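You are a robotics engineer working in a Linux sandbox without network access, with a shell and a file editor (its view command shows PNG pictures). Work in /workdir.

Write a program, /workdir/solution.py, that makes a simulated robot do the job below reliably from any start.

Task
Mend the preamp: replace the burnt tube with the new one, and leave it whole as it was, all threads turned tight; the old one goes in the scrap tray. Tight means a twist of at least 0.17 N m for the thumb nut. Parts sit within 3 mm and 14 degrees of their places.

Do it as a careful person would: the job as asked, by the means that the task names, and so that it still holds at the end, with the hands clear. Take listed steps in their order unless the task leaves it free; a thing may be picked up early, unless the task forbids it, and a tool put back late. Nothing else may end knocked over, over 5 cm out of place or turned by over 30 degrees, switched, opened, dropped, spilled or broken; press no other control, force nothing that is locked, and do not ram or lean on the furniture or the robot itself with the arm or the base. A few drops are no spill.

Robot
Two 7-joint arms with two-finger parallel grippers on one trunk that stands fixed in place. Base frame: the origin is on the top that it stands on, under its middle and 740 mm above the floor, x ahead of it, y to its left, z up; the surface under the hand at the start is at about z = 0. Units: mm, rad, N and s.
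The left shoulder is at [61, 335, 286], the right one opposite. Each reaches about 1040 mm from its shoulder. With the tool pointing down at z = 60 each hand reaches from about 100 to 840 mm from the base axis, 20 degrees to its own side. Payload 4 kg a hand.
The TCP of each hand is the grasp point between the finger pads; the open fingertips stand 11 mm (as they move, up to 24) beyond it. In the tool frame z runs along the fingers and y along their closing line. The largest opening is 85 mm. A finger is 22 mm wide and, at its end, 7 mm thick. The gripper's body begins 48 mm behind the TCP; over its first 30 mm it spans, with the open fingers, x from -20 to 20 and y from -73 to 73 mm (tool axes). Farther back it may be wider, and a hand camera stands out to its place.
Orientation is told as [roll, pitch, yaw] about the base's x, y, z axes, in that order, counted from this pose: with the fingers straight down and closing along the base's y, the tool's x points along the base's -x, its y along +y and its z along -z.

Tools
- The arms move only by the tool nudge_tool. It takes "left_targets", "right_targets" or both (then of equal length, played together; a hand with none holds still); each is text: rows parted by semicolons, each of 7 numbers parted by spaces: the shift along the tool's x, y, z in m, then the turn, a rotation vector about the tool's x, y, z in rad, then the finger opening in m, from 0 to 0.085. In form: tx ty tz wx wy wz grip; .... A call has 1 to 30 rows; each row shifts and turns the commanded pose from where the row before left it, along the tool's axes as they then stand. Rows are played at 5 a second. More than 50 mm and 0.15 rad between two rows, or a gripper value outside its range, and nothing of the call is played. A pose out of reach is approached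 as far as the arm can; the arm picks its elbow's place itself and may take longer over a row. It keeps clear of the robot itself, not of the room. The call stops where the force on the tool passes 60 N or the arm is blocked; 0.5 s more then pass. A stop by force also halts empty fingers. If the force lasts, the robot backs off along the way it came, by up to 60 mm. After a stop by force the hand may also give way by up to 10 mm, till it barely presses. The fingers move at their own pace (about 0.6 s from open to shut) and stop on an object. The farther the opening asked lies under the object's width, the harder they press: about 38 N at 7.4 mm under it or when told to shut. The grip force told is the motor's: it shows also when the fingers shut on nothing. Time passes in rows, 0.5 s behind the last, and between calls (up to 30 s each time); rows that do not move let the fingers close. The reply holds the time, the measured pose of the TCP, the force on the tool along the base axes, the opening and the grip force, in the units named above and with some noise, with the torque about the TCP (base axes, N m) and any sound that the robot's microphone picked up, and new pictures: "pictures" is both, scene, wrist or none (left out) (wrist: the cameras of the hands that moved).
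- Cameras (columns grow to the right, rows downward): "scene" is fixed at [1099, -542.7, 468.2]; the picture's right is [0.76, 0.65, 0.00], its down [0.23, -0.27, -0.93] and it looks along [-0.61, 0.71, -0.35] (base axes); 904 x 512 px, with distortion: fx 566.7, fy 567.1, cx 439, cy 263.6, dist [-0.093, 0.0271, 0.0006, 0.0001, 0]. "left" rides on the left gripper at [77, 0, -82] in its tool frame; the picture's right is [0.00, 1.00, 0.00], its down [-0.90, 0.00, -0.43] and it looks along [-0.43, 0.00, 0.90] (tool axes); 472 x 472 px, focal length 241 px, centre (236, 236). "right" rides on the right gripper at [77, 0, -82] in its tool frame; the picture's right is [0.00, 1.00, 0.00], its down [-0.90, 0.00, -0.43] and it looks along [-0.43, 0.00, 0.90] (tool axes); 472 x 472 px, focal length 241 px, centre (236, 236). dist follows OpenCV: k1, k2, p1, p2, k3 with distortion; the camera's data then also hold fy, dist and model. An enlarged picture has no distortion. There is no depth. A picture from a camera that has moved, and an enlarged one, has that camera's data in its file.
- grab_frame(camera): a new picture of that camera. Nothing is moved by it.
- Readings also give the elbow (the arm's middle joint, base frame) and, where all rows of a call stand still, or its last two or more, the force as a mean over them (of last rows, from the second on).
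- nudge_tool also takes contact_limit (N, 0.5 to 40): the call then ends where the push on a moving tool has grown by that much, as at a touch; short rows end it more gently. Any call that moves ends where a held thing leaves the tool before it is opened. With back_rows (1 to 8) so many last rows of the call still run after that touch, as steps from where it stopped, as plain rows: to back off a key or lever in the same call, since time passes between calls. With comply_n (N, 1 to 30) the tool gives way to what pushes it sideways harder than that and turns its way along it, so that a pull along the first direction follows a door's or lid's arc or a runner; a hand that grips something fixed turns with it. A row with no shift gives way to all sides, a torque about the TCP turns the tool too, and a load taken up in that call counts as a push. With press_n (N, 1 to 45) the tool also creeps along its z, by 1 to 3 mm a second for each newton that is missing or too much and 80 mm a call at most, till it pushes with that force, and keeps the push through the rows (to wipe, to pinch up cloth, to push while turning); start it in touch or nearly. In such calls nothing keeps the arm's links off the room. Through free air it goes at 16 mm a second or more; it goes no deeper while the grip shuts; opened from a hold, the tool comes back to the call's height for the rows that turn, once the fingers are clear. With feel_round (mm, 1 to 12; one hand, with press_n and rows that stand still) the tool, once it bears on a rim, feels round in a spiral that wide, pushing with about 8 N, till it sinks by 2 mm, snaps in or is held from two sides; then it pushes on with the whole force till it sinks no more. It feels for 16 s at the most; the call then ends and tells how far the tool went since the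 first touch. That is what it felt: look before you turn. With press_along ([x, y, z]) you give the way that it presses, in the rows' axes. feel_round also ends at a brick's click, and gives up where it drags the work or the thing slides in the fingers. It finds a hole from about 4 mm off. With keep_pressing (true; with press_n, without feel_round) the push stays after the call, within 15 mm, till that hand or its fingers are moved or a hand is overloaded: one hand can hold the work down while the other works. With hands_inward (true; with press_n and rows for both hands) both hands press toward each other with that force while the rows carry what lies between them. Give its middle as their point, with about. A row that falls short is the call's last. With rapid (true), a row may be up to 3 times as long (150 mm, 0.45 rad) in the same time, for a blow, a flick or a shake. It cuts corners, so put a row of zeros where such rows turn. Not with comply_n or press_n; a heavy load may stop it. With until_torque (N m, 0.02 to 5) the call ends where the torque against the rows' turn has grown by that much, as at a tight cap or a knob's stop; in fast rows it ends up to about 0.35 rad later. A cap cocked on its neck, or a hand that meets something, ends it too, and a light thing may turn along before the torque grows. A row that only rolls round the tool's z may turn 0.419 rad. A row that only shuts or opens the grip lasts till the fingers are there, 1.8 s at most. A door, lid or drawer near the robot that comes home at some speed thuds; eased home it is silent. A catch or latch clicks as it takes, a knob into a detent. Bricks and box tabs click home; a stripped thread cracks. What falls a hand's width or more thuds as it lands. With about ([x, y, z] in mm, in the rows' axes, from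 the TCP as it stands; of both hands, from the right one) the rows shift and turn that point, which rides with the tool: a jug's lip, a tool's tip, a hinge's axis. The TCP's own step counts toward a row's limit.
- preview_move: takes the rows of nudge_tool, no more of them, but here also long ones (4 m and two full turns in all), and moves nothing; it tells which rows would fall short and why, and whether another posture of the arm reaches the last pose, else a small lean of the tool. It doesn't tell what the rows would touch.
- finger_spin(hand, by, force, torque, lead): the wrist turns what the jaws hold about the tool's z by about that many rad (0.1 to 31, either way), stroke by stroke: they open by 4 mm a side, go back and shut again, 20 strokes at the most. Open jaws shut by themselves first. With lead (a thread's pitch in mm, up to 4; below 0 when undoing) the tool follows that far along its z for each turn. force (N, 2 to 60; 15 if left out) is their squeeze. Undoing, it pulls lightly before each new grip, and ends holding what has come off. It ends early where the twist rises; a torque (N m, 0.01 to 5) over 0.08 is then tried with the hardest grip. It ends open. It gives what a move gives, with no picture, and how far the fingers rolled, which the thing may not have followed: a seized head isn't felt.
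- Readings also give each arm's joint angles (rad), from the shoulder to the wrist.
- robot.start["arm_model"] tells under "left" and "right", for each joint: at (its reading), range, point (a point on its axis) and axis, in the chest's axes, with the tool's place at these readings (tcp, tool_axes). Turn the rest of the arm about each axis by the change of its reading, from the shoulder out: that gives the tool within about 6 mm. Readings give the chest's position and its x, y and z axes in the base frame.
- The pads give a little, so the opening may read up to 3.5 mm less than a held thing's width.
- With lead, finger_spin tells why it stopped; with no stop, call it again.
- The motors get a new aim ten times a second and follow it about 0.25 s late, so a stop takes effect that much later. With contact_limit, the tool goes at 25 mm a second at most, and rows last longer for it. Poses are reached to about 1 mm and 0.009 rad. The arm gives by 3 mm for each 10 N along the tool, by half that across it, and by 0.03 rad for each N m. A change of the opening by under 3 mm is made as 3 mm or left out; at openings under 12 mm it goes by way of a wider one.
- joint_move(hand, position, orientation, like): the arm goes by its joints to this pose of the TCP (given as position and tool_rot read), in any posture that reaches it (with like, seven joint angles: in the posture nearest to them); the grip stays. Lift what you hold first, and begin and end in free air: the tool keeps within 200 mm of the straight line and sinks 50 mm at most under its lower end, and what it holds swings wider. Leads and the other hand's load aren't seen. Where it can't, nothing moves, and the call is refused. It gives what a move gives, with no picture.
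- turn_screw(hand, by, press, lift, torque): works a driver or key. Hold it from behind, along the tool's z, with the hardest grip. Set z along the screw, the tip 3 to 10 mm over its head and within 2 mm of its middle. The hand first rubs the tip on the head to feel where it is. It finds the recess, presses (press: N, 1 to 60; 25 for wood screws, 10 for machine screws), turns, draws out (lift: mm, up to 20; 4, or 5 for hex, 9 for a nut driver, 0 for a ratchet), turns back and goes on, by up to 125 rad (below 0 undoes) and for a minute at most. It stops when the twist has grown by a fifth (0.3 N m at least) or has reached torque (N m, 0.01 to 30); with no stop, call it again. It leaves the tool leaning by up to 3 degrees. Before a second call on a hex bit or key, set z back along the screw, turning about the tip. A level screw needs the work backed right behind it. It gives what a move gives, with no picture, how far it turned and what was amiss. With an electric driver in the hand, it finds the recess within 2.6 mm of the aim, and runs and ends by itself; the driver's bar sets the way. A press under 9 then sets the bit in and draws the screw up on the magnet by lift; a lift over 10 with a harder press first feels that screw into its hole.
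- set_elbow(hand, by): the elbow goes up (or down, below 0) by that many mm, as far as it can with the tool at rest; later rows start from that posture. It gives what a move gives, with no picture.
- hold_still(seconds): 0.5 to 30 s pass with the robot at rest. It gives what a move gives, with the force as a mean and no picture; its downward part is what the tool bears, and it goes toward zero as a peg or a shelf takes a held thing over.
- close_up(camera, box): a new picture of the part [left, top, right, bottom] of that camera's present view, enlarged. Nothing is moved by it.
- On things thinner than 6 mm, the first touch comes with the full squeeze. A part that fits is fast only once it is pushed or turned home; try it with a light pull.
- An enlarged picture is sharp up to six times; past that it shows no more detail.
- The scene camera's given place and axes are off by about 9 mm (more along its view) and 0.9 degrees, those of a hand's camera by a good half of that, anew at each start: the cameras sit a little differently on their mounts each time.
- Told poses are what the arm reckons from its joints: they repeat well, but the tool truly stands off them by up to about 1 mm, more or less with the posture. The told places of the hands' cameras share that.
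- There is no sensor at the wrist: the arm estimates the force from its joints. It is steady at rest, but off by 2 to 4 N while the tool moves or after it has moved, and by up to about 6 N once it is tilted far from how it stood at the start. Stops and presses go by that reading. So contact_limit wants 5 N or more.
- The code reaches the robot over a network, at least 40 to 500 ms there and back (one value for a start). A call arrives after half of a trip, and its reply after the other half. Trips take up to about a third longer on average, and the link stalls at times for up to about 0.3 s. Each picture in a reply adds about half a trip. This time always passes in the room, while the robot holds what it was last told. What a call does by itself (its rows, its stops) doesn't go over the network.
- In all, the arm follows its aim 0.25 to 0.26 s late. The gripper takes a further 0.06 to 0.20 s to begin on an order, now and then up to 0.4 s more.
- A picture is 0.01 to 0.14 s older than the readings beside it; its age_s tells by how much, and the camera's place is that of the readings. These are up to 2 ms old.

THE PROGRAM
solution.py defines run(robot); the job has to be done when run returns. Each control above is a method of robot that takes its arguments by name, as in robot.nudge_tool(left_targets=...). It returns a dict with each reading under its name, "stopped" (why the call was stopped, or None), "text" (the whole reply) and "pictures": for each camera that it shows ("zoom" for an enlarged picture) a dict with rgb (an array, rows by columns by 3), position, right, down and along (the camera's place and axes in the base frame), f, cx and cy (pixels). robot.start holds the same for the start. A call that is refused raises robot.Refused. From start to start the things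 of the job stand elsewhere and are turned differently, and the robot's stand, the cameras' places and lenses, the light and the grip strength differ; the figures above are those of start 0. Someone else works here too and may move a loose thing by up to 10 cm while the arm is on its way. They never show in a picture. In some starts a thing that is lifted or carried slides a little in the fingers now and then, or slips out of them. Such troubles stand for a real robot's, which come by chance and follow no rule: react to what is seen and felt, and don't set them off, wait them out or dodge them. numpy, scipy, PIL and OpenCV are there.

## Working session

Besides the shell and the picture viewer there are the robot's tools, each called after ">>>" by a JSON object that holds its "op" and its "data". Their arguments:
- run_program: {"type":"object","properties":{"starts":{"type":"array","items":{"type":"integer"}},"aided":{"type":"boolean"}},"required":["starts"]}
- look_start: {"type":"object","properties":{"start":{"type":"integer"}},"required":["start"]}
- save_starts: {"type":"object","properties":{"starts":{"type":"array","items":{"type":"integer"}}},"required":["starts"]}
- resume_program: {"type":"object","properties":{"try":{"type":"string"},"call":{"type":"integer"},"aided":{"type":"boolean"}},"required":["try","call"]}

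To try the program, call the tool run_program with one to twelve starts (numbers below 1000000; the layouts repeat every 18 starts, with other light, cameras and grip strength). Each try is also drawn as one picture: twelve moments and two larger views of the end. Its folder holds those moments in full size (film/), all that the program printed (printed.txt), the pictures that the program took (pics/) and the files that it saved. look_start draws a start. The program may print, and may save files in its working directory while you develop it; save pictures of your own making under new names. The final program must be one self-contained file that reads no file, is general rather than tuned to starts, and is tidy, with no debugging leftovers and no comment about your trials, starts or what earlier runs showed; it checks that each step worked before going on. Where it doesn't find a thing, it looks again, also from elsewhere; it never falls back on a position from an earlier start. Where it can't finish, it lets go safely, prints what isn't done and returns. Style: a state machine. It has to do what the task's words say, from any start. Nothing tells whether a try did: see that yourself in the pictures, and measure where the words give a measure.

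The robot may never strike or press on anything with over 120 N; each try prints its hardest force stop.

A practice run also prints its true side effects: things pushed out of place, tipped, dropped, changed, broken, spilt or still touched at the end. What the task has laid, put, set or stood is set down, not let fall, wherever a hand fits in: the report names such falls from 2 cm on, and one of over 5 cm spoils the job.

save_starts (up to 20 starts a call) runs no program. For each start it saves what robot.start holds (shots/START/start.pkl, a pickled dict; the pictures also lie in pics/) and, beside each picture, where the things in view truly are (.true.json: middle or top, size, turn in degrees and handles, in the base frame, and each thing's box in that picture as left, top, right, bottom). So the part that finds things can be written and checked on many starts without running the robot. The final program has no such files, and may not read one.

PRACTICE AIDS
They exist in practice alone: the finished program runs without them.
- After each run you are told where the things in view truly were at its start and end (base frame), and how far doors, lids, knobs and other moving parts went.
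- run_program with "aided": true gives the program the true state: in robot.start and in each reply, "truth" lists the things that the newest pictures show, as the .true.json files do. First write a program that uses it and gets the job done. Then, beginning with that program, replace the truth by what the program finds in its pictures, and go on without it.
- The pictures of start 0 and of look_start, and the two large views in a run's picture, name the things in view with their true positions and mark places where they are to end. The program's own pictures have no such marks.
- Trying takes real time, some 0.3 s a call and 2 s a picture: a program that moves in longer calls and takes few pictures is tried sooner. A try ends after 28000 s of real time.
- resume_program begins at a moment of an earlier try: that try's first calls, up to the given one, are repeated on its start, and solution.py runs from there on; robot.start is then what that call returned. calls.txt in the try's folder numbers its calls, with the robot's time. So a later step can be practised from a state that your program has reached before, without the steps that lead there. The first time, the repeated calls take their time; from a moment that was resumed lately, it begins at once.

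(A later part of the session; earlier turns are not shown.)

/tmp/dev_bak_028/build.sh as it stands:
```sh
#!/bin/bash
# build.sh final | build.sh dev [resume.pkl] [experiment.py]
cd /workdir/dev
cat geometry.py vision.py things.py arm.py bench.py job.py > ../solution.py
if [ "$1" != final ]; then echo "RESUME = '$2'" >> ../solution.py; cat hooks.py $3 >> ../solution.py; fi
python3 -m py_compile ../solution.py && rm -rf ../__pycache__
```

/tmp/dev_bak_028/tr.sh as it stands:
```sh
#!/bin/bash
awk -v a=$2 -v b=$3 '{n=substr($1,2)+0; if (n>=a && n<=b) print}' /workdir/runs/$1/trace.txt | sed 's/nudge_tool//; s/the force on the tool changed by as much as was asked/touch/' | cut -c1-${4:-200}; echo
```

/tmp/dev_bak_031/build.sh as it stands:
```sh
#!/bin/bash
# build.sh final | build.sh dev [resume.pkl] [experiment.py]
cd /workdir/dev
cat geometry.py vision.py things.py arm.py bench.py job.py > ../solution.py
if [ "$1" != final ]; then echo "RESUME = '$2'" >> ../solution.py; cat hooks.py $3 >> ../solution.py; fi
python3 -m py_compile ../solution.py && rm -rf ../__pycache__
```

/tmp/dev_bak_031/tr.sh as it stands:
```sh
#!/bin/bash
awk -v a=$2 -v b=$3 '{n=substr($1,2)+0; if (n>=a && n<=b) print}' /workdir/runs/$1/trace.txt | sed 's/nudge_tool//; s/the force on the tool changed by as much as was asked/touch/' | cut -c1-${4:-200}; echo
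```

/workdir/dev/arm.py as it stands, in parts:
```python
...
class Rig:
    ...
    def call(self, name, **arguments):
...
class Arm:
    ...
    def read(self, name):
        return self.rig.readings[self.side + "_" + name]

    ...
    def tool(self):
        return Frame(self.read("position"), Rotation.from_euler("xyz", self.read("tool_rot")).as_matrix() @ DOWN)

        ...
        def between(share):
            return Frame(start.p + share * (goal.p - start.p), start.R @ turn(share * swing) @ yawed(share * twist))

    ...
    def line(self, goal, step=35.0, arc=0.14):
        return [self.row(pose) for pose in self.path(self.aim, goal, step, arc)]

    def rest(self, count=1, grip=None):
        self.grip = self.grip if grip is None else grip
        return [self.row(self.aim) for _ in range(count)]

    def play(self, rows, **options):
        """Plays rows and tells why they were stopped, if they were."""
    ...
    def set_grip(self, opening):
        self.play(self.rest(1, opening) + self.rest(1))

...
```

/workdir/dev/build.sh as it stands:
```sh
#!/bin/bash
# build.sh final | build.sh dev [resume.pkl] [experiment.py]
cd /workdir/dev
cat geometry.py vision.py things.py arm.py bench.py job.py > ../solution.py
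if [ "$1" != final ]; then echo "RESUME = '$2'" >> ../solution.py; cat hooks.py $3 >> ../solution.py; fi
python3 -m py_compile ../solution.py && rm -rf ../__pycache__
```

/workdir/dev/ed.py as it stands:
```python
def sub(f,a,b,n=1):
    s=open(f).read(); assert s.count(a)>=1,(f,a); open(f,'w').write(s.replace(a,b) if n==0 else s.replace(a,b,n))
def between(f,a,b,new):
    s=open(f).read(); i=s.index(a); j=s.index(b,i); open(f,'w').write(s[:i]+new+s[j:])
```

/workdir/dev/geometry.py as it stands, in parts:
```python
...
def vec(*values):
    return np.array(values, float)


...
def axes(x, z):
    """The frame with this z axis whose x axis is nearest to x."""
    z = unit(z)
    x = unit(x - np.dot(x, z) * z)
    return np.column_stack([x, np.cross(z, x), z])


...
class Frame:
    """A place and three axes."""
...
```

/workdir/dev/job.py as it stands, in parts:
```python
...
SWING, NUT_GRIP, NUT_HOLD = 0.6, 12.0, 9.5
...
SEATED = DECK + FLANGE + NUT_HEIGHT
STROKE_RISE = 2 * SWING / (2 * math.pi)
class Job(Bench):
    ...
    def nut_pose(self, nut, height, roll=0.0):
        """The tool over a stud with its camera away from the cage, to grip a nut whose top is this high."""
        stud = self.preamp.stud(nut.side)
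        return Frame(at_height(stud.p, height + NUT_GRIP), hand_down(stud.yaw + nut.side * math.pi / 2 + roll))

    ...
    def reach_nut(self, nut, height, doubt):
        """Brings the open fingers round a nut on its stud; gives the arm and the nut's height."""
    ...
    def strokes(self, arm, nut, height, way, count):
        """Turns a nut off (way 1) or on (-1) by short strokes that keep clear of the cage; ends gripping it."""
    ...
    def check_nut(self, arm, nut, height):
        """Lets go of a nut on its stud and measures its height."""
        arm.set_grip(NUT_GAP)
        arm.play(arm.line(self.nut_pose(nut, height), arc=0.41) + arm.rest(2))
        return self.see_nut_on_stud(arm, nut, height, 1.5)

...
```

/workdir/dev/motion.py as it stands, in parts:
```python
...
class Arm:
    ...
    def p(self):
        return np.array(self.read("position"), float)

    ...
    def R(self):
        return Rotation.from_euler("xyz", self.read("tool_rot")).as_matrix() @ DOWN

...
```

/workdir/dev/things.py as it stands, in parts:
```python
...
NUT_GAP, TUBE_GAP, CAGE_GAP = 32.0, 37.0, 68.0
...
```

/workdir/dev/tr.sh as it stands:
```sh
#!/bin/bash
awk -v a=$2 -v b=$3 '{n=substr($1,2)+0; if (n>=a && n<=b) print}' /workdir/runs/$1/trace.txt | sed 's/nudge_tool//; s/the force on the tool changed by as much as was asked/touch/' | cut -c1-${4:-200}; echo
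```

```bash
cd /workdir/runs && for r in 011 012 013 014 015 016; do echo == $r; head -c 3000 ${r}_start0/printed.txt | cut -c1-330; done
```

```text
== 011
0 m0 -0.23 g34: | -0.13 -44  [555.0, -84.0, 75.0] 24.8
1 m0 0.07 g34: | 0.04 -112  [555.0, -84.0, 75.0] 24.4
2 m0 -0.17 g34: | 0.22 178  [555.0, -84.0, 75.0] 24.4
3 m0 -0.07 g34: | -0.18 167  | -0.01 156  | -0.15 144  | -0.01 133  | -0.08 121  | -0.08 110  [555.0, -84.0, 74.0] 24.8
4 m0 0.02 g33: | -0.03 99  | -0.06 87  | -0.16 76  | -0.08 64  | -0.01 53  | -0.13 41  [555.0, -84.0, 74.0] 24.8
5 m0 0.03 g35: | -0.09 30  | -0.14 19  | -0.13 7  | -0.14 -4  | 0.00 -15  | 0.10 -27  [555.0, -84.0, 74.0] 24.8
6 m0 -0.11 g33: | -0.10 -38  | -0.10 -49  | -0.02 -61  | -0.21 -72  | -0.11 -84  | -0.19 -95  [555.0, -84.0, 74.0] 24.8
7 m0 -0.04 g34: | -0.15 -106  | -0.18 -118  | -0.01 -129  | -0.10 -140  | 0.09 -152  | 0.04 -163  [555.0, -84.0, 74.0] 24.8
8 m0 -0.04 g33: | 0.09 -175  | -0.15 174  | 0.06 163  | 0.11 153  | 0.20 147  | 0.05 144  [555.0, -84.0, 73.0] 24.8
9 m0 0.15 g33: | 0.05 144  | 0.13 143  | -0.11 143  | 0.11 143  | 0.06 143  | 0.28 142  [555.0, -84.0, 73.0] 24.8
10 m0 -0.15 g33: | 0.19 142  | 0.14 142  | -0.32 142  | 0.09 142  | -0.01 141  | 0.05 141  [555.0, -84.0, 73.0] 24.8
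== 012
15 92.5 0.1 0.3 turned 0.07 m -0.13 -0.24 g 33.1 24.8 141.0 stopped in row 3 (right hand): the torque grew by the amount 
15 92.5 0.1 0.4 turned 1.19 m -0.01 0.21 g 35.0 24.8 140.0  
15 92.5 0.1 0.5 turned 1.19 m 0.08 0.11 g 33.5 24.8 139.0  
15 92.5 0.1 0.6 turned 1.19 m 0.16 0.23 g 33.7 24.8 139.0  
15 92.5 0.1 0.8 turned 1.19 m -0.08 0.22 g 34.1 24.8 138.0  
0 92.5 0.1 0.5 turned 1.19 m 0.12 0.22 g 38.5 24.8 137.0  
0 92.5 0.1 0.7 turned 1.19 m 0.09 -0.01 g 38.5 24.4 136.0  
0 90 0.1 0.5 turned 1.18 m 0.07 0.34 g 38.0 24.4 90.0  
0 90 0.1 0.7 turned 1.18 m 0.1 0.18 g 38.0 24.8 87.0  
0 92.5 0.04 0.3 turned 0.12 m 0.02 -0.28 g 37.8 24.8 88.0 stopped in row 4 (right hand): the torque grew by the amount 
0 92.5 0.04 0.4 turned 1.19 m -0.26 0.27 g 37.9 24.8 88.0  
0 92.5 0.04 0.5 turned 0.51 m -0.19 -0.02 g 37.6 24.8 88.0 stopped in row 15 (right hand): the torque grew by the amoun 
0.2 t711 p[554.9 -84.2  92.3] b-1.461 F[-4.6  1.8  1.8] Mz-0.06 o36.8 g0 the twist at the wrist rose to the torque asked for fingers rolled=0.017 strokes=2
0]]
fingers rolled: 0.017
strokes: 2
stopped: the twist at the wrist rose to the torque asked for 88.0
0.3 t726 p[555.2 -84.1  92.7] b-1.800 F[-3.9  0.1  1.3] Mz-0.29 o37.7 g0  fingers rolled=0.401 strokes=2
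0]]
fingers rolled: 0.401
strokes: 2 87.0
0.5 t735 p[555.1 -84.   92.1] b-1.774 F[-2.9  0.5  1. ] Mz0.02 o36.4 g0  fingers rolled=0.401 strokes=1
0]]
fingers rolled: 0.401
strokes: 1 88.0
== 013
first ['65(0.06 0.10 92.6)', '65(0.10 0.28 93.8)']
93 15 undo 82(-0.05 -0.18 93.4) 133(-0.34 -0.05 92.6) do 82(-0.06 -0.13 92.7) 65(-0.16 0.12 92.8) 65(-0.33 -0.03 92.4) 64(0.08 0.13 93.5) [[527.0, 10.0, 90.0]] 34.5
95 15 undo 81(-0.20 -0.15 95.7) 133(-0.10 -0.19 95.5) do 82(-0.08 0.09 95.3) 67(-0.06 0.13 95.2) 65(0.01 -0.06 94.8) 65(-0.12 0.13 94.9) [[528.0, 9.0, 90.0]] 33.7
91.5 15 undo 82(-0.07 -0.10 91.7) 134(-0.14 -0.17 92.1) do 82(-0.06 0.06 91.3) 65(0.04 0.09 91.8) 65(-0.14 0.14 91.6) 64(0.06 0.17 92.1) [[528.0, 9.0, 90.0]] 33.7
90 15 undo 81(-0.19 0.06 90.8) 132(-0.02 -0.16 91.1) do 81(-0.11 0.14 91.0) 49(-0.15 -0.11 90.5) 32(-0.18 0.18 90.3) 19(-0.19 0.36 89.9) [[528.0, 9.0, 90.0]] 37.4
93 0 undo 19(-0.28 -0.26 93.6) 19(0.02 -0.28 92.5) do 19(-0.05 0.09 92.6) 19(0.09 0.15 93.0) 19(-0.01 0.15 93.0) 19(-0.17 0.19 92.3) [[528.0, 8.0, 90.0]] 37.8
90 0 undo 46(-0.08 -0.14 89.8) 84(0.07 -0.03 90.4) do 44(-0.04 0.37 90.0) 33(0.02 0.26 89.8) 18(-0.09 0.40 89.9) 18(-0.07 0.19 89.8) [[528.0, 7.0, 90.0]] 38.0
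93 22 undo 19(0.02 -0.18 93.5) 19(0.03 -0.14 93.1) do 19(-0.06 0.04 93.1) 19(0.07 0.05 92.7) 19(0.00 -0.18 93.3) 19(-0.15 0.16 93.0) [[528.0, 7.0, 90.0]] 17.9
== 014
tip touch t232 p[556.  -86.   89.1] b-1.571 F[-2.3 -0.8  2.7] Mz0.11 o27.2 g0 stopped in row 15 (right hand): the force on the tool changed by as much as was asked; the 
97 z 96.6 F 1.7 1.1 T 0.22 [0.04 0.05 0.19 0.13 0.26 0.05] [-0.37 -0.36 -0.14 -0.37 -0.4  -0.3 ] [19.0, 19.0] [[529.0, 7.0]] 24.8 37.2
94 z 93.5 F 2.0 1.3 T 0.25 [0.08 0.23 0.14 0.19 0.08 0.2 ] [-0.3  -0.3  -0.36 -0.43 -0.39 -0.32] [20.0, 20.0] [[529.0, 7.0]] 24.8 37.5
92 z 91.5 F 2.4 1.9 T 0.27 [0.21 0.18 0.08 0.05 0.11 0.22] [-0.38 -0.36 -0.55 -0.28 -0.51 -0.3 ] [20.0, 20.0] [[529.0, 7.0]] 24.8 37.6
91 z 91.1 F 3.2 3.9 T 0.26 [0.19 0.24 0.2  0.25 0.22 0.15] [-0.41 -0.05 -0.23 -0.49 -0.37 -0.35] [21.0, 21.0] [[529.0, 6.0]] 24.4 37.8
90 z 89.8 F 3.7 5.2 T 0.21 [0.22 0.24 0.1  0.43 0.11 0.14] [-0.27 -0.23 -0.15 -0.14 -0.26 -0.28] [31.0, 22.0] [[529.0, 6.0]] 24.4 38.3
89.3 z 89.5 F 3.7 6.1 T 0.21 [0.22 0.1  0.29 0.19 0.24 0.2 ] [-0.21 -0.12 -0.22 -0.22 -0.26 -0.22] [35.0, 25.0] [[529.0, 5.0]] 24.4 37.9
92 z 91.2 F 1.1 1.1 T 0.24 [0.32 0.26 0.28 0.19 0.15 0.22] [-0.25 -0.27 -0.23 -0.3  -0.2  -0.27] [25.0, 25.0] [[529.0, 5.0]] 24.8 37.7
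== 015
tight 0.012 [ 0.   -0.06  0.17  0.13  0.27] 0.04
tight 0.012 [0.   0.22 0.16 0.16 0.26] -0.06
tight 0.012 [0.   0.28 0.35 0.36 0.19] -0.3
tight 0.025 [0.   0.3  0.24 0.31 0.23] -0.09
tight 0.025 [0.   0.46 0.39 0.37 0.43] -0.2
tight 0.025 [0.   0.15 0.16 0.13 0.19] -0.04
tight 0.05 [0.   0.5  0.52 0.32 0.18] -0.24
tight 0.05 [0.   0.21 0.08 0.28 0.4 ] -0.18
tight 0.05 [0.   0.22 0.28 0.4  0.51] -0.19
free 0.012 [ 0.   -0.02 -0.08 -0.04 -0.04] -0.02
free 0.012 [0.   0.05 0.1  0.07 0.05] -0.03
free 0.012 [ 0.    0.06  0.08  0.01 -0.1 ] -0.05
free 0.025 [ 0.   -0.09  0.03  0.03 -0.04] -0.12
free 0.025 [0.   0.   0.09 0.14 0.14] -0.18
free 0.025 [0.   0.09 0.11 0.1  0.06] -0.06
free 0.05 [ 0.   -0.01 -0.05 -0.04  0.05] -0.04
free 0.05 [ 0.   -0.05  0.03  0.04  0.12] -0.15
free 0.05 [0.   0.06 0.08 0.14 0.2 ] -0.2
== 016
 t6 p[ 601.9 -239.7  149.1] b3.142 F[-4.   0.3  1.7] Mz-0.05 o38.4 g0  
[0.066, 1.23, -0.346, 0.414, 0.206, 2.051, 2.913] (np.float64(719.0205438080534), 2.0420818640373413, 2.9901145062511594)
 t10 p[ 612.  -239.8   49.5] b3.142 F[-3.7  0.8  1.2] Mz0.07 o38.4 g0  
grip t12 p[ 612.  -240.    49.5] b3.142 F[-3.6  1.   1.4] Mz0.04 o26.7 g37  
upright t22 p[ 547.6 -200.1  107.2] b-2.252 F[-2.6 -1.6  1.3] Mz-0.15 o26.7 g37  
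[-0.339, 0.819, -0.223, 2.356, -2.299, 0.922, 0.22] (np.float64(294.38144212550014), 1.0503310447189451, 0.0981265311716161) [([555.0, -15.0, 96.0], 90.0, 0), ([567.0, -183.0, 78.0], -105.0, 3)]
(0, 0) t26 p[ 548.8 -198.8   94.7] b-2.243 F[-4.1 -0.4  2.8] Mz-0.43 o26.7 g37 stopped in row 9 (right hand): the force on the tool changed by as much as was asked; the  
    ([567.0, -183.0, 77.0], -105.0, 3) ([568.0, -182.0, 66.0], -105.0, 4)
(2, 0) t30 p[ 553.7 -199.8   94.9] b-2.243 F[-1.9 -0.5  4.4] Mz-0.47 o26.5 g37 stopped in row 5 (right hand): the force on the tool changed by as much as was asked; the  
    ([572.0, -182.0, 68.0], -105.0, 4) ([573.0, -183.0, 66.0], -105.0, 4)
(0, -4) t33 p[ 550.  -202.5   94.7] b-2.241 F[-3.2 -3.2  3. ] Mz-0.06 o26.5 g37 stopped in row 5 (right hand): the force on the tool changed by as much as was asked; the  
    ([569.0, -186.0, 69.0], -105.0, 4) ([569.0, -186.0, 66.0], -105.0, 5)
(-6, 0) t38 p[ 544.7 -200.2   83.1] b-2.238 F[-4.9 -3.4  1.6] Mz-0.27 o26.5 g37 stopped in row 11 (right hand): the force on the tool changed by as much as was asked; the 
    ([564.0, -183.0, 69.0], -105.0, 5) ([564.0, -184.0, 54.0], -105.0, 5)
(0, 0) t41 p[ 551.  -199.1   95.1] b-2.240 F[-3.7 -3.2  3. ] Mz-0.02 o26.5 g37 stopped in row 4 (right hand): the force on the tool changed by as much as was asked; the  
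    ([570.0, -183.0, 68.0], -105.0, 5) ([570.0, -183.0, 66.0], -105.0, 5)
[([555.0, -15.0, 96.0], 90.0, 0), ([365.0, -225.0, 16.0], -179.0, 93)]
```

```bash
cd /workdir/dev && cat > e30.py <<'E'
def experiment(job):
    nut = job.nuts[1]
    arm, height = job.reach_nut(nut, nut.frame.p[2], 1.5)
    def series(tag, way):
        for force, T in ((30, .24), (60, .24), (30, .2), (60, .2), (15, .2)):
            out = []
            for k in range(6):
                arm.set_grip(NUT_GAP)
                arm.play(arm.line(job.nut_pose(nut, height, 0.35), arc=0.41) + arm.rest(2))
                t = job.rig.readings['time_s']
                r = job.rig.call("finger_spin", hand=arm.side, by=0.7, force=force, torque=T, lead=1.0)
                arm.aim = arm.tool
                out.append('%s%s/%.2f' % ('T' if 'torque asked' in (r['stopped'] or '') else 'r' if r['stopped'] else '-', r.get('strokes'), r.get('fingers rolled', -1)))
            h = job.check_nut(arm, nut, height)
            print(tag, force, T, *out, 'h %.1f' % h)
            if way: job.check_nut(arm, nut, job.strokes(arm, nut, h, 1, 4))
    series('tight', 0)
    height = job.check_nut(arm, nut, job.strokes(arm, nut, height, 1, 9)); print(height)
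    series('free', 1)
E
./build.sh dev /workdir/runs/031_start59/s0376.pkl e30.py; cd ../runs; for d in 030_* 031_*; do echo -n "$(grep -o ' g [0-9.]*' $d/trace.txt | awk '{if($2>m)m=$2}END{print m}') "; done
```

```text
33.7 44.4 43.7 41.8 35.6 35.5 40.5 40.5 42.7 44.7 44.4 41.9 45.5 38.5 44.4 37.5 41.4 45.5 34.3 37.6 36.6 45.0 38.6 39.8 
```

>>> {"op": "resume_program", "data": {"try": "031_start59", "call": 376}}

```text
start 59: the program ran to its end; ended at 1687 s after 120 calls; force stops 0; side effects: none; picture: runs/034_start59/film.png
truly, at the start (base frame, mm): tube cage middle [456.0, 46.0, 106.0], turned 135.0 degrees; tube middle [474.0, 28.0, 96.0], turned 135.0 degrees; tube middle [731.0, -155.0, 15.0], turned 170.0 degrees; thumb nut middle [523.0, -21.0, 73.0], turned 135.0 degrees; thumb nut middle [390.0, 112.0, 73.0], turned 135.0 degrees; burnt tube middle [438.0, 64.0, 96.0], turned 135.0 degrees; scrap tray top [308.0, 202.0, 13.0], turned 135.0 degrees; preamp leaflet middle [234.0, -162.0, 133.0], turned 135.0 degrees; tube preamp middle [436.0, 26.0, 61.0], turned 135.0 degrees; scrap tray middle [308.0, 202.0, 20.0], turned 135.0 degrees; brown work board middle [453.0, 57.0, 13.0], turned 135.0 degrees
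truly, at the end (base frame, mm): tube cage middle [454.0, 55.0, 106.0], turned 135.0 degrees; tube middle [471.0, 38.0, 96.0], turned 135.0 degrees; tube middle [436.0, 73.0, 96.0], turned 136.0 degrees; thumb nut middle [519.0, -12.0, 73.0], turned -72.0 degrees; thumb nut middle [387.0, 122.0, 73.0], turned 53.0 degrees; burnt tube middle [307.0, 203.0, 28.0], turned -43.0 degrees; scrap tray top [308.0, 201.0, 13.0], turned 135.0 degrees; tube preamp middle [433.0, 36.0, 61.0], turned 135.0 degrees; brown work board middle [453.0, 57.0, 13.0], turned 135.0 degrees; scrap tray middle [308.0, 201.0, 20.0], turned 135.0 degrees; preamp leaflet middle [234.0, -162.0, 133.0], turned 135.0 degrees; patch sheet middle [376.0, -48.0, -197.0], turned 137.0 degrees
tight 30 0.24 T2/0.04 T2/0.02 T2/0.02 T2/0.02 T2/0.02 T2/0.02 h 79.9
tight 60 0.24 T2/0.02 T2/0.02 T2/0.02 T2/0.02 T2/0.02 T2/0.02 h 79.9
tight 30 0.2 T2/0.02 T2/0.02 T2/0.02 T2/0.02 T2/0.02 T2/0.02 h 80.1
tight 60 0.2 T2/0.02 T2/0.02 T2/0.02 T2/0.02 T2/0.02 T2/0.02 h 79.9
tight 15 0.2 T2/0.04 T2/0.02 T2/0.02 T2/0.02 T2/0.02 T2/0.04 h 79.9
79.8474007078875
.35), arc=0.41) + arm.rest(2))
    ~~~~~~~~^^^^^^^^^^^^^^^^^^^^^^^^^^^^^^^^^^^^^^^^^^^^^^^^^^^^^^^^^^^^^^^^^^^
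  File "solution.py", line 890, in play
    stopped, rows = self.rig.call("nudge_tool", **targets, **options)["stopped"], rows[30:]
                    ~~~~~~~~~~~~~^^^^^^^^^^^^^^^^^^^^^^^^^^^^^^^^^^^^
  File "solution.py", line 1941, in call
    r = _call(self, name, **k); _calls[0] += 1
  File "solution.py", line 758, in call
    raise Trouble(f"{name} was refused: {refusal}") from refusal
<run_path>.Trouble: nudge_tool was refused: row 1 steps farther than a row can; nothing moved
```

```bash
cd /workdir/dev && sed -n 105,139p ../runs/031_start59/log.txt | cut -c1-150 | grep -v "left_thumb"; ./tr.sh 034_start59 376 392 400 | sed 's/yaw//; s/tilt [0-9.]*//; s/{.*}//' | cut -c1-200;  ./tr.sh 034_start59 480 500 400 | sed 's/yaw//; s/tilt [0-9.]*//; s/{.*}//' | cut -c1-200
```

```text
c294 t815 screw_nut left thumb nut
   fit071 v054 see_preamp:preamp 0.70 [ 0.1  -0.91 -0.05]
   fit072 v055 see_nut_on_stud 0.90 [-0.14  0.22  0.15  0.25  0.07 85.79]
   fit074 v056 see_nut_on_stud 0.86 [ 0.28 -0.21  0.    0.24  0.17 83.67]
   fit076 v057 see_nut_on_stud 0.83 [-0.21 -0.03 -0.06  0.3   0.03 81.44]
   fit078 v058 see_nut_on_stud 0.84 [ 0.2   0.08  0.02  0.25  0.22 79.9 ]
   fit080 v059 see_nut_on_stud 0.86 [ 0.15  0.42 -0.09  0.35  0.13 80.  ]
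   fit082 v060 see_nut_on_stud 0.82 [ 0.27  0.99 -0.06  0.24  0.05 79.93]
   fit084 v061 see_nut_on_stud 0.90 [-0.02 -0.06  0.04  0.29  0.09 79.89]
   c346 right [390.5 114.4  93. ] [ 1.  -2.2 -0.2] 37.6  the twist at the wrist rose to the torque asked for
   fit086 v062 see_nut_on_stud 0.88 [ 0.61  0.69 -0.17  0.33  0.07 80.02]
   fit088 v063 see_nut_on_stud 0.87 [-0.17  0.33 -0.03  0.28  0.09 79.94]
   fit090 v064 see_nut_on_stud 0.90 [ 0.45  0.21 -0.06  0.27  0.08 79.94]
   fit092 v065 see_nut_on_stud 0.88 [ 0.41  0.84 -0.03  0.3   0.11 79.96]
   !! c376 the left thumb nut does not get tight
c376 t1194 screw_nut left thumb nut
   fit094 v066 see_preamp:preamp 0.71 [ 0.12  0.57 -0.02]
   fit095 v067 see_nut_on_stud 0.91 [-0.16 -0.15 -0.07  0.35  0.09 79.54]
   fit097 v068 see_nut_on_stud 0.89 [ 0.46  0.01 -0.13  0.41  0.15 79.77]
   c393 right [389.  117.5  92.6] [-0.9 -1.1 -0.8] 36.4  the twist at the wrist rose to the torque asked for
   c395 right [388.7 118.1  93.6] [-0.1 -0.8  0. ] 36.4  the twist at the wrist rose to the torque asked for
c396 t1250 None
c377 t1195.2  right 3  p [390.  116.6 128.8]  1.94  off [ 0.1  0.3 -0.3] 0.001 F [ 0.3 -1.8  1.1] Mz 0.00 o 32.4 g 0.1 j [ 0.55  0.87 -0.75  1.34  0.6   1.16  0.58] | 
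c378 t1197.0  right 6  p [388.5 116.6 114. ]  2.34  off [-0.8  0.3 -0. ] 0.005 F [-0.2 -1.6  0.8] Mz 0.03 o 36.4 g 0.1 j [ 0.52  0.92 -0.82  1.36  0.68  1.16  0.93] | 
c381 t1198.7  right 2  p [388.6 116.6 114.3]  2.34  off [-0.6 -0.   0.3] 0.006 F [-0.3 -1.6  0.6] Mz 0.03 o 32.4 g 0.0 j [ 0.52  0.92 -0.82  1.36  0.68  1.16  0.93] | 
c382 t1199.8  right 2  p [389.5 116.5 114.3]  2.34  off [-0.2 -0.1  0.3] 0.006 F [ 1.  -2.  -0.6] Mz 0.02 o 32.4 g 0.0 j [ 0.52  0.92 -0.82  1.36  0.68  1.16  0.93] | 
c383 t1201.6  right 6  p [389.3 116.6  91.6]  2.34  off [-0.4  0.  -0.1] 0.005 F [ 0.6 -2.  -0.6] Mz 0.02 o 32.4 g 0.0 j [ 0.53  0.94 -0.8   1.38  0.7   1.11  0.91] | 
c384 t1202.7  right 2  p [389.3 116.9  92.1]  2.34  off [-0.4  0.3  0.4] 0.006 F [ 0.4 -2.1 -0.5] Mz 0.04 o 32.4 g 0.1 j [ 0.53  0.94 -0.8   1.38  0.7   1.11  0.91] | 
c385 t1204.0  right 3  p [388.8 117.2  91.8]  2.69  off [-0.4  0.6  0.1] 0.003 F [ 0.5 -1.6  1. ] Mz 0.03 o 32.4 g 0.1 j [ 0.45  1.04 -1.04  1.38  0.91  1.23  1.14] | 
c386 t1215.7 finger_spin right 1  p [388.6 117.2  91.5]  2.68  off [-0.6  0.6 -0.2] 0.011 F [-0.1 -2.   1.3] Mz 0.03 o 37.2 g 0.0 j [ 0.45  1.04 -1.03  1.38  0.9   1.22  1.13] | 
c387 t1216.9  right 2  p [388.6 117.2  91.5]  2.68  off [0. 0. 0.] 0.000 F [ 0.  -2.   1.1] Mz 0.03 o 32.4 g 0.2 j [ 0.45  1.04 -1.03  1.38  0.9   1.22  1.13] | 
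c388 t1218.2  right 3  p [388.7 116.2  91.6]  2.69  off [-0.5 -0.4 -0.1] 0.005 F [ 0.  -0.5  0.9] Mz 0.02 o 32.4 g 0.0 j [ 0.45  1.04 -1.03  1.38  0.9   1.22  1.14] | 
c389 t1230.2 finger_spin right 1  p [389.1 117.2  91.2]  2.66  off [-0.1  0.6 -0.5] 0.034 F [ 0.5 -1.6  0. ] Mz -0.02 o 37.6 g 0.1 j [ 0.45  1.03 -1.01  1.38  0.89  1.21  1.11] | 
c390 t1231.5  right 2  p [389.1 117.2  91.1]  2.66  off [ 0.   0.  -0.1] 0.000 F [ 0.6 -1.8  0. ] Mz -0.03 o 32.4 g 0.1 j [ 0.45  1.03 -1.01  1.38  0.89  1.21  1.11] | 
c391 t1232.8  right 3  p [388.3 116.7  91.6]  2.69  off [-0.8  0.1 -0.1] 0.006 F [-0.3 -0.4 -0.3] Mz 0.08 o 32.4 g 0.1 j [ 0.46  1.04 -1.01  1.37  0.89  1.23  1.15] | 
c392 t1244.8 finger_spin right 1  p [388.8 117.2  91.7]  2.61  off [-0.3  0.6  0. ] 0.085 F [ 0.1 -0.6  0.5] Mz 0.05 o 36.4 g 0.1 j [ 0.47  1.02 -0.99  1.38  0.87  1.2   1.07] | 

c480 t1623.4  right 2  p [388.2 121.7  91.9]  2.66  off [0. 0. 0.] 0.000 F [ 0.  -0.3  0.8] Mz 0.01 o 32.4 g 0.0 j [ 0.52  0.97 -0.86  1.37  0.76  1.15  1.19] | 
c481 t1624.6  right 3  p [387.7 121.6  91.7]  2.69  off [0.  0.7 0. ] 0.005 F [-0.6 -1.8  0.6] Mz 0.00 o 32.4 g 0.0 j [ 0.52  0.97 -0.87  1.37  0.77  1.15  1.21] | 
c482 t1636.0 finger_spin right 1  p [388.2 121.9  91.4]  2.66  off [ 0.5  1.  -0.3] 0.029 F [-0.1 -0.7  0.1] Mz -0.16 o 37.2 g 0.0 j [ 0.52  0.97 -0.86  1.37  0.76  1.14  1.19] | 
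c483 t1637.3  right 2  p [388.1 121.9  91.4]  2.66  off [-0.1  0.   0. ] 0.000 F [ 0.  -0.6  0.1] Mz -0.16 o 32.4 g 0.0 j [ 0.52  0.97 -0.86  1.37  0.76  1.14  1.19] | 
c484 t1638.5  right 3  p [387.3 120.9  91.4]  2.69  off [-0.4 -0.  -0.3] 0.007 F [-1.8 -1.4  0.3] Mz -0.01 o 32.4 g 0.1 j [ 0.51  0.97 -0.87  1.36  0.76  1.15  1.22] | 
c485 t1650.1 finger_spin right 1  p [387.4 122.4  91.2]  2.63  off [-0.3  1.5 -0.5] 0.066 F [ 0.  -1.1  0.8] Mz -0.06 o 36.4 g 0.0 j [ 0.52  0.97 -0.84  1.36  0.74  1.14  1.17] | 
c486 t1651.4  right 2  p [387.4 122.4  91.2]  2.63  off [0. 0. 0.] 0.000 F [ 0.  -1.1  0.8] Mz -0.05 o 32.4 g 0.1 j [ 0.52  0.97 -0.84  1.36  0.74  1.14  1.17] | 
c487 t1652.6  right 3  p [387.6 121.   92.1]  2.34  off [-0.1  0.1  0.4] 0.003 F [-0.2 -0.6  0.2] Mz -0.14 o 32.4 g 0.0 j [ 0.61  0.89 -0.63  1.37  0.55  1.06  1.01] | 
c489 t1662.8  right 29  p [387.9 122.5  94.1]  2.94  off [0.7 0.4 0.7] 0.005 F [-1.  -1.9  2.5] Mz -0.08 o 24.8 g 44.8 j [ 0.47  1.03 -1.    1.35  0.87  1.22  1.41] | 
c490 t1672.7  right 30  p [387.8 122.6  94.7]  2.94  off [0.6 0.5 0.7] 0.006 F [ 1.3 -1.4  2.7] Mz -0.10 o 24.8 g 45.1 j [ 0.47  1.03 -1.    1.36  0.88  1.22  1.4 ] | 
c491 t1682.9  right 30  p [387.8 122.4  95.2]  2.94  off [0.6 0.3 0.7] 0.003 F [0.2 1.6 0.9] Mz -0.27 o 24.8 g 45.1 j [ 0.47  1.02 -1.    1.36  0.87  1.22  1.41] | 
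c492 t1684.1  right 2  p [386.7 121.4  94.2]  2.94  off [-0.5 -0.7 -0.3] 0.005 F [ 0.4 -1.4  0.6] Mz -0.02 o 32.4 g 0.1 j [ 0.48  1.03 -0.99  1.36  0.87  1.22  1.41] | 
c493 t1685.5  right 4  p [387.1 122.1  94.7]  2.34  off [-0.1  0.   0.2] 0.004 F [ 0.2 -1.1 -0.6] Mz -0.01 o 32.4 g 0.0 j [ 0.65  0.87 -0.55  1.36  0.48  1.05  1.06] | 
c495 t1687.0  right 2  p [387.  122.1  94.4]  2.35  off [-0.2  0.  -0.1] 0.006 F [ 0.3 -1.1 -0.7] Mz 0.00 o 32.4 g 0.1 j [ 0.65  0.87 -0.55  1.36  0.48  1.05  1.06] | 
```

```bash
cd /workdir/dev && cat > e31.py <<'E'
def experiment(job):
    nut = [n for n in job.nuts if n.status == 'threaded'][0]
    arm, height = job.reach_nut(nut, nut.frame.p[2], 1.5)
    def yaw():
        t = job.rig.call('grab_frame', camera=arm.side)['truth']
        x = min((x for x in t if x['name'] == 'thumb nut'), key=lambda x: np.linalg.norm(vec(*x['centre']) - arm.tool.p))
        return x['yaw']
    def stroke(z, way=-1):
        rows = arm.rest(1, NUT_GAP) + arm.line(job.nut_pose(nut, z - NUT_GRIP, -way * SWING), arc=0.41) + arm.rest(1) + arm.rest(1, 0.0)
        rows += arm.line(job.nut_pose(nut, z - NUT_GRIP, way * SWING), arc=0.41)
        arm.play(rows)
        return '%4.0f(%5.2f %.0f)' % (yaw(), arm.read('moment')[2], arm.read('force')[2])
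    def spin(z, T=0.24):
        arm.set_grip(NUT_GAP)
        arm.play(arm.line(job.nut_pose(nut, z - NUT_GRIP, 0.35), arc=0.41) + arm.rest(2))
        r = job.rig.call("finger_spin", hand=arm.side, by=0.7, force=30, torque=T, lead=1.0)
        arm.aim = arm.tool
        return '%s%s/%.2f:%.0f' % ('T' if 'torque asked' in (r['stopped'] or '') else 'r' if r['stopped'] else '-', r.get('strokes'), r.get('fingers rolled', -1), yaw())
    while height > SEATED + 1.5:
        height = job.check_nut(arm, nut, job.strokes(arm, nut, height, -1, min(12, int((height - SEATED - 1) / STROKE_RISE) + 1)))
    print('grip', max(arm.read('grip_force'), 0), 'height', height)
    print(*[stroke(96) for k in range(16)])
    h = job.check_nut(arm, nut, SEATED); print('seen', h)
    for z in (96, 95, 94, 93, 92, 91, 90, 89):
        print(z, *[stroke(z) for k in range(4)], 'z %.1f g %.0f' % (arm.tool.p[2], arm.read('grip_force')), spin(z), spin(z), job.rig.readings.get('heard', ''))
    for z in (96, 94, 92, 91, 90, 89):
        print('undo', z, *[stroke(z, 1) for k in range(2)])
E
./build.sh dev /workdir/runs/031_start59/s0294.pkl e31.py
```

```text
(no output)
```

>>> {"op": "resume_program", "data": {"try": "031_start59", "call": 294, "aided": true}}

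```text
start 59: the program ran to its end; ended at 1099 s after 104 calls; force stops 0; side effects: none; picture: runs/035_start59/film.png
truly, at the start (base frame, mm): tube cage middle [456.0, 46.0, 106.0], turned 135.0 degrees; tube middle [474.0, 28.0, 96.0], turned 135.0 degrees; tube middle [731.0, -155.0, 15.0], turned 170.0 degrees; thumb nut middle [523.0, -21.0, 73.0], turned 135.0 degrees; thumb nut middle [390.0, 112.0, 73.0], turned 135.0 degrees; burnt tube middle [438.0, 64.0, 96.0], turned 135.0 degrees; scrap tray top [308.0, 202.0, 13.0], turned 135.0 degrees; preamp leaflet middle [234.0, -162.0, 133.0], turned 135.0 degrees; tube preamp middle [436.0, 26.0, 61.0], turned 135.0 degrees; scrap tray middle [308.0, 202.0, 20.0], turned 135.0 degrees; brown work board middle [453.0, 57.0, 13.0], turned 135.0 degrees
truly, at the end (base frame, mm): tube cage middle [457.0, 48.0, 106.0], turned 134.0 degrees; tube middle [474.0, 31.0, 96.0], turned 134.0 degrees; tube middle [439.0, 66.0, 96.0], turned 136.0 degrees; thumb nut middle [522.0, -19.0, 73.0], turned -72.0 degrees; thumb nut middle [390.0, 116.0, 73.0], turned 55.0 degrees; burnt tube middle [308.0, 203.0, 28.0], turned -43.0 degrees; scrap tray top [308.0, 202.0, 13.0], turned 135.0 degrees; tube preamp middle [436.0, 29.0, 61.0], turned 134.0 degrees; brown work board middle [453.0, 57.0, 13.0], turned 135.0 degrees; scrap tray middle [308.0, 202.0, 20.0], turned 135.0 degrees; preamp leaflet middle [234.0, -162.0, 133.0], turned 135.0 degrees; patch sheet middle [376.0, -48.0, -197.0], turned 137.0 degrees
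grip 0.1 height 81.98837236281543
  14(-0.06 1)  -54(-0.09 -1) -124( 0.08 1)  167( 0.06 0)   98(-0.08 2)   28(-0.03 1)  -41(-0.02 2) -111( 0.05 1)  179( 0.03 2)  111( 0.04 0)   62( 0.03 -1)   61( 0.05 -1)   61(-0.13 -0)   60( 0.04 -0)   60( 0.13 -0)   60( 0.14 0)
seen 79.73517121831834
96   60( 0.06 1)   59(-0.01 0)   59( 0.21 1)   59( 0.09 -0) z 94.8 g 45 T2/0.02:59 -1/0.70:58 
95   58( 0.13 1)   58( 0.14 0)   57( 0.11 -0)   57( 0.18 1) z 94.4 g 44 -2/0.70:57 -1/0.70:56 
94   56( 0.16 1)   56( 0.19 -0)   56( 0.22 -0)   55( 0.12 -1) z 93.6 g 45 T2/0.02:55 T2/0.02:55 
''))
               ~~~~~~^^^
  File "solution.py", line 2006, in stroke
    arm.play(rows)
    ~~~~~~~~^^^^^^
  File "solution.py", line 890, in play
    stopped, rows = self.rig.call("nudge_tool", **targets, **options)["stopped"], rows[30:]
                    ~~~~~~~~~~~~~^^^^^^^^^^^^^^^^^^^^^^^^^^^^^^^^^^^^
  File "solution.py", line 1941, in call
    r = _call(self, name, **k); _calls[0] += 1
  File "solution.py", line 758, in call
    raise Trouble(f"{name} was refused: {refusal}") from refusal
<run_path>.Trouble: nudge_tool was refused: row 2 steps farther than a row can; nothing moved
```

```bash
cd /workdir/dev && python3 - <<'E'
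from ed import *
sub('arm.py','''    def rest(self, count=1, grip=None):''','''    def roll(self, goal):
        """Quick rows round the tool's axis, which the robot allows only once that axis is lined up."""
        leaning = np.linalg.norm(self.aim.R[:, 2] - goal.R[:, 2]) > 0.002
        rows = self.line(Frame(self.aim.p, axes(self.aim.R[:, 0], goal.R[:, 2]))) if leaning else []
        return rows + self.line(goal, arc=0.41)

    def rest(self, count=1, grip=None):''')
import re
for f in ('job.py','e31.py','e30.py'):
    s=open(f).read(); s2=re.sub(r'arm\.line\(((?:self|job)\.nut_pose\([^()]*\)), arc=0\.41\)',r'arm.roll(\1)',s); print(f,s.count('arc=0.41'),s2.count('arc=0.41')); open(f,'w').write(s2)
E
./build.sh dev /workdir/runs/031_start59/s0294.pkl e31.py; tail -2 ../runs/035_start59/calls.txt | cut -c1-400
```

```text
job.py 4 0
e31.py 3 0
e30.py 1 0
396 1098.4 s finger_spin
397 1098.5 s grab_frame
```

>>> {"op": "resume_program", "data": {"try": "031_start59", "call": 294, "aided": true}}

```text
start 59: the program ran to its end; ended at 1106 s after 104 calls; force stops 0; side effects: none; picture: runs/036_start59/film.png
truly, at the start (base frame, mm): tube cage middle [456.0, 46.0, 106.0], turned 135.0 degrees; tube middle [474.0, 28.0, 96.0], turned 135.0 degrees; tube middle [731.0, -155.0, 15.0], turned 170.0 degrees; thumb nut middle [523.0, -21.0, 73.0], turned 135.0 degrees; thumb nut middle [390.0, 112.0, 73.0], turned 135.0 degrees; burnt tube middle [438.0, 64.0, 96.0], turned 135.0 degrees; scrap tray top [308.0, 202.0, 13.0], turned 135.0 degrees; preamp leaflet middle [234.0, -162.0, 133.0], turned 135.0 degrees; tube preamp middle [436.0, 26.0, 61.0], turned 135.0 degrees; scrap tray middle [308.0, 202.0, 20.0], turned 135.0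 degrees; brown work board middle [453.0, 57.0, 13.0], turned 135.0 degrees
truly, at the end (base frame, mm): tube cage middle [457.0, 48.0, 106.0], turned 134.0 degrees; tube middle [474.0, 31.0, 96.0], turned 134.0 degrees; tube middle [439.0, 66.0, 96.0], turned 136.0 degrees; thumb nut middle [522.0, -19.0, 73.0], turned -73.0 degrees; thumb nut middle [390.0, 116.0, 73.0], turned 55.0 degrees; burnt tube middle [308.0, 203.0, 28.0], turned -42.0 degrees; scrap tray top [308.0, 202.0, 13.0], turned 135.0 degrees; tube preamp middle [436.0, 29.0, 61.0], turned 134.0 degrees; brown work board middle [453.0, 57.0, 13.0], turned 135.0 degrees; scrap tray middle [308.0, 202.0, 20.0], turned 135.0 degrees; preamp leaflet middle [234.0, -162.0, 133.0], turned 135.0 degrees; patch sheet middle [376.0, -48.0, -197.0], turned 137.0 degrees
grip 0.0 height 82.12942140209518
  15(-0.03 2)  -54( 0.00 1) -123(-0.04 2)  167(-0.11 2)   98(-0.06 2)   28(-0.11 1)  -42( 0.10 2) -111( 0.05 0)  179( 0.02 2)  110( 0.07 2)   62(-0.07 1)   61( 0.15 0)   61(-0.04 1)   60( 0.00 0)   60( 0.11 -0)   60(-0.20 1)
seen 79.77433831919171
96   59( 0.06 -1)   59(-0.08 0)   59(-0.05 -1)   59( 0.11 0) z 95.7 g 45 -1/0.70:58 -2/0.70:58 
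95   57( 0.29 1)   57(-0.01 -0)   57( 0.05 1)   57( 0.17 -1) z 95.5 g 45 T2/0.02:56 -2/0.70:56 
94   56( 0.20 -0)   55( 0.01 -0)   55( 0.15 1)   55( 0.12 0) z 94.0 g 45 -1/0.70:55 T2/0.02:55 
''))
               ~~~~~~^^^
  File "solution.py", line 2012, in stroke
    arm.play(rows)
    ~~~~~~~~^^^^^^
  File "solution.py", line 896, in play
    stopped, rows = self.rig.call("nudge_tool", **targets, **options)["stopped"], rows[30:]
                    ~~~~~~~~~~~~~^^^^^^^^^^^^^^^^^^^^^^^^^^^^^^^^^^^^
  File "solution.py", line 1947, in call
    r = _call(self, name, **k); _calls[0] += 1
  File "solution.py", line 758, in call
    raise Trouble(f"{name} was refused: {refusal}") from refusal
<run_path>.Trouble: nudge_tool was refused: row 3 steps farther than a row can; nothing moved
```

```bash
cd /workdir/dev && python3 - <<'E'
from ed import *
between('arm.py','    def roll(self, goal):','    def rest(self, count=1, grip=None):','''    def roll(self, goal):
        """Quick rows round the tool's axis, which the robot allows only once that axis is lined up."""
        off = np.linalg.norm(self.aim.p - goal.p) + 200 * np.linalg.norm(self.aim.R[:, 2] - goal.R[:, 2])
        rows = self.line(Frame(goal.p, axes(self.aim.R[:, 0], goal.R[:, 2]))) if off > 0.7 else []
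        return rows + self.line(goal, arc=0.41)

''')
E
grep -n -A8 "def roll" arm.py; cat ed.py; sed -i 's/for z in (96, 95, 94, 93, 92, 91, 90, 89):/for z in (94, 93, 92, 91, 90, 89, 88):/; s/stroke(96) for k in range(16)/stroke(94) for k in range(14)/' e31.py; ./build.sh dev /workdir/runs/031_start59/s0294.pkl e31.py
```

```text
148:    def roll(self, goal):
149-        """Quick rows round the tool's axis, which the robot allows only once that axis is lined up."""
150-        off = np.linalg.norm(self.aim.p - goal.p) + 200 * np.linalg.norm(self.aim.R[:, 2] - goal.R[:, 2])
151-        rows = self.line(Frame(goal.p, axes(self.aim.R[:, 0], goal.R[:, 2]))) if off > 0.7 else []
152-        return rows + self.line(goal, arc=0.41)
153-
154-    def rest(self, count=1, grip=None):
155-        self.grip = self.grip if grip is None else grip
156-        return [self.row(self.aim) for _ in range(count)]
def sub(f,a,b,n=1):
    s=open(f).read(); assert s.count(a)>=1,(f,a); open(f,'w').write(s.replace(a,b) if n==0 else s.replace(a,b,n))
def between(f,a,b,new):
    s=open(f).read(); i=s.index(a); j=s.index(b,i); open(f,'w').write(s[:i]+new+s[j:])
```

>>> {"op": "resume_program", "data": {"try": "031_start59", "call": 294, "aided": true}}

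```text
start 59: the program ran to its end; ended at 1350 s after 189 calls; force stops 0; side effects: preamp nut1 is still touched; picture: runs/037_start59/film.png
truly, at the start (base frame, mm): tube cage middle [456.0, 46.0, 106.0], turned 135.0 degrees; tube middle [474.0, 28.0, 96.0], turned 135.0 degrees; tube middle [731.0, -155.0, 15.0], turned 170.0 degrees; thumb nut middle [523.0, -21.0, 73.0], turned 135.0 degrees; thumb nut middle [390.0, 112.0, 73.0], turned 135.0 degrees; burnt tube middle [438.0, 64.0, 96.0], turned 135.0 degrees; scrap tray top [308.0, 202.0, 13.0], turned 135.0 degrees; preamp leaflet middle [234.0, -162.0, 133.0], turned 135.0 degrees; tube preamp middle [436.0, 26.0, 61.0], turned 135.0 degrees; scrap tray middle [308.0, 202.0, 20.0], turned 135.0 degrees; brown work board middle [453.0, 57.0, 13.0], turned 135.0 degrees
truly, at the end (base frame, mm): tube cage middle [454.0, 50.0, 106.0], turned 134.0 degrees; tube middle [470.0, 32.0, 96.0], turned 134.0 degrees; tube middle [436.0, 68.0, 96.0], turned 136.0 degrees; thumb nut middle [519.0, -17.0, 73.0], turned -72.0 degrees; thumb nut middle [387.0, 118.0, 74.0], turned 152.0 degrees; burnt tube middle [308.0, 203.0, 28.0], turned -43.0 degrees; scrap tray top [307.0, 201.0, 13.0], turned 135.0 degrees; tube preamp middle [433.0, 31.0, 61.0], turned 134.0 degrees; brown work board middle [453.0, 56.0, 13.0], turned 135.0 degrees; scrap tray middle [307.0, 201.0, 20.0], turned 135.0 degrees; preamp leaflet middle [234.0, -162.0, 133.0], turned 135.0 degrees; patch sheet middle [376.0, -48.0, -197.0], turned 137.0 degrees
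grip 0.1 height 81.55966817651112
 -55(-0.03 4) -124( 0.02 1)  167(-0.03 0)   98(-0.02 1)   28( 0.04 1)  -42( 0.00 2) -111(-0.03 1)  180( 0.04 3)  110( 0.05 1)   62( 0.05 -0)   61(-0.07 0)   61(-0.01 0)   60( 0.07 -1)   60( 0.13 0)
seen 79.82387766879023
94   60( 0.04 0)   59(-0.01 1)   59( 0.00 -1)   59( 0.23 -1) z 92.7 g 45 T2/0.00:59 -1/0.70:58 
93   58( 0.22 0)   58( 0.11 -0)   58(-0.06 1)   57( 0.01 -0) z 93.3 g 45 T2/0.00:57 T2/0.00:57 
92   57( 0.28 -1)   57( 0.14 1)   56( 0.20 0)   56( 0.17 -0) z 92.1 g 45 -2/0.70:56 T2/0.02:55 
91   55( 0.22 1)   55( 0.23 0)   55( 0.14 0)   55( 0.10 -0) z 91.3 g 45 -2/0.70:54 T2/0.02:54 
90   22( 0.25 -1)   22( 0.25 1)   14( 0.26 0)    5( 0.35 1) z 89.4 g 45 T2/0.02:6 T2/0.02:6 
89    5( 0.45 3)    5( 0.37 1)    5( 0.34 4)    5( 0.58 3) z 89.5 g 45 T2/0.02:6 T2/0.02:7 
88    5( 0.52 3)    5( 0.38 5)    5( 0.52 5)    4( 0.59 5) z 89.2 g 46 T2/0.02:5 T2/0.02:5 
undo 96    5(-0.26 0)    5(-0.25 0)
undo 94    5(-0.25 -0)    5(-0.22 0)
undo 92    6(-0.39 0)    6(-0.10 -0)
undo 91    6(-0.17 2)    6(-0.21 0)
undo 90   30(-0.32 -0)   43(-0.42 -0)
undo 89   84(-0.09 0)  152(-0.18 0)
```

```bash
cd /workdir/dev && grep HEARD ../runs/037_start59/log.txt; cat > e32.py <<'E'
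def experiment(job):
    nut = [n for n in job.nuts if n.status == 'threaded'][0]
    arm, height = job.reach_nut(nut, nut.frame.p[2], 1.5)
    def yaw():
        t = job.rig.call('grab_frame', camera=arm.side)['truth']
        x = min((x for x in t if x['name'] == 'thumb nut'), key=lambda x: np.linalg.norm(vec(*x['centre']) - arm.tool.p))
        return x['yaw']
    def stroke(z, way=-1):
        rows = arm.rest(1, NUT_GAP) + arm.roll(job.nut_pose(nut, SEATED, -way * SWING))
        rows += arm.line(job.nut_pose(nut, z - NUT_GRIP, -way * SWING)) + arm.rest(1, 0.0)
        rows += arm.roll(job.nut_pose(nut, z - NUT_GRIP, way * SWING))
        arm.play(rows)
        m, f, zz, g = arm.read('moment')[2], arm.read('force')[2], arm.tool.p[2], arm.read('grip_force')
        arm.set_grip(NUT_GAP)
        stroke.info = 'z %.1f g %.0f' % (zz, g)
        return '%4.0f(%5.2f %5.2f %.0f)' % (yaw(), m, arm.read('moment')[2], f)
    def spin(z, T=0.26):
        arm.set_grip(NUT_GAP)
        arm.play(arm.roll(job.nut_pose(nut, SEATED, 0.5)) + arm.line(job.nut_pose(nut, z - NUT_GRIP, 0.5)) + arm.rest(2))
        r = job.rig.call("finger_spin", hand=arm.side, by=0.5, force=30, torque=T, lead=1.0)
        arm.aim = arm.tool
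        return '%s%s/%.2f:%.0f' % ('T' if 'torque asked' in (r['stopped'] or '') else 'r' if r['stopped'] else '-', r.get('strokes'), r.get('fingers rolled', -1), yaw())
    while height > SEATED + 2.5:
        height = job.check_nut(arm, nut, job.strokes(arm, nut, height, -1, min(12, int((height - SEATED - 2) / STROKE_RISE) + 1)))
    print('height', height)
    print('free deep', *[stroke(87.5) for k in range(4)], stroke.info, *[spin(88) for k in range(4)])
    job.strokes(arm, nut, SEATED, -1, 12)
    h = job.check_nut(arm, nut, SEATED); print('seen', h)
    for z in (93, 91.5, 90.7, 90, 89.3, 88, 86.5):
        print(z, *[stroke(z) for k in range(3)], stroke.info, spin(z))
    print('undo', *[stroke(88, 1) for k in range(4)])
    print('redo', *[stroke(88, -1) for k in range(7)], spin(88), spin(88, 0.3), spin(88, 0.35))
E
grep "screw_nut" ../runs/030_start14/log.txt ../runs/031_start60/log.txt | grep -v unscrew
```

```text
../runs/030_start14/log.txt:c252 t650 screw_nut right thumb nut
../runs/030_start14/log.txt:c308 t840 screw_nut left thumb nut
../runs/031_start60/log.txt:c251 t692 screw_nut right thumb nut
```

```bash
cd /workdir/dev && ./build.sh dev /workdir/runs/030_start14/s0252.pkl e32.py
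```

```text
(no output)
```

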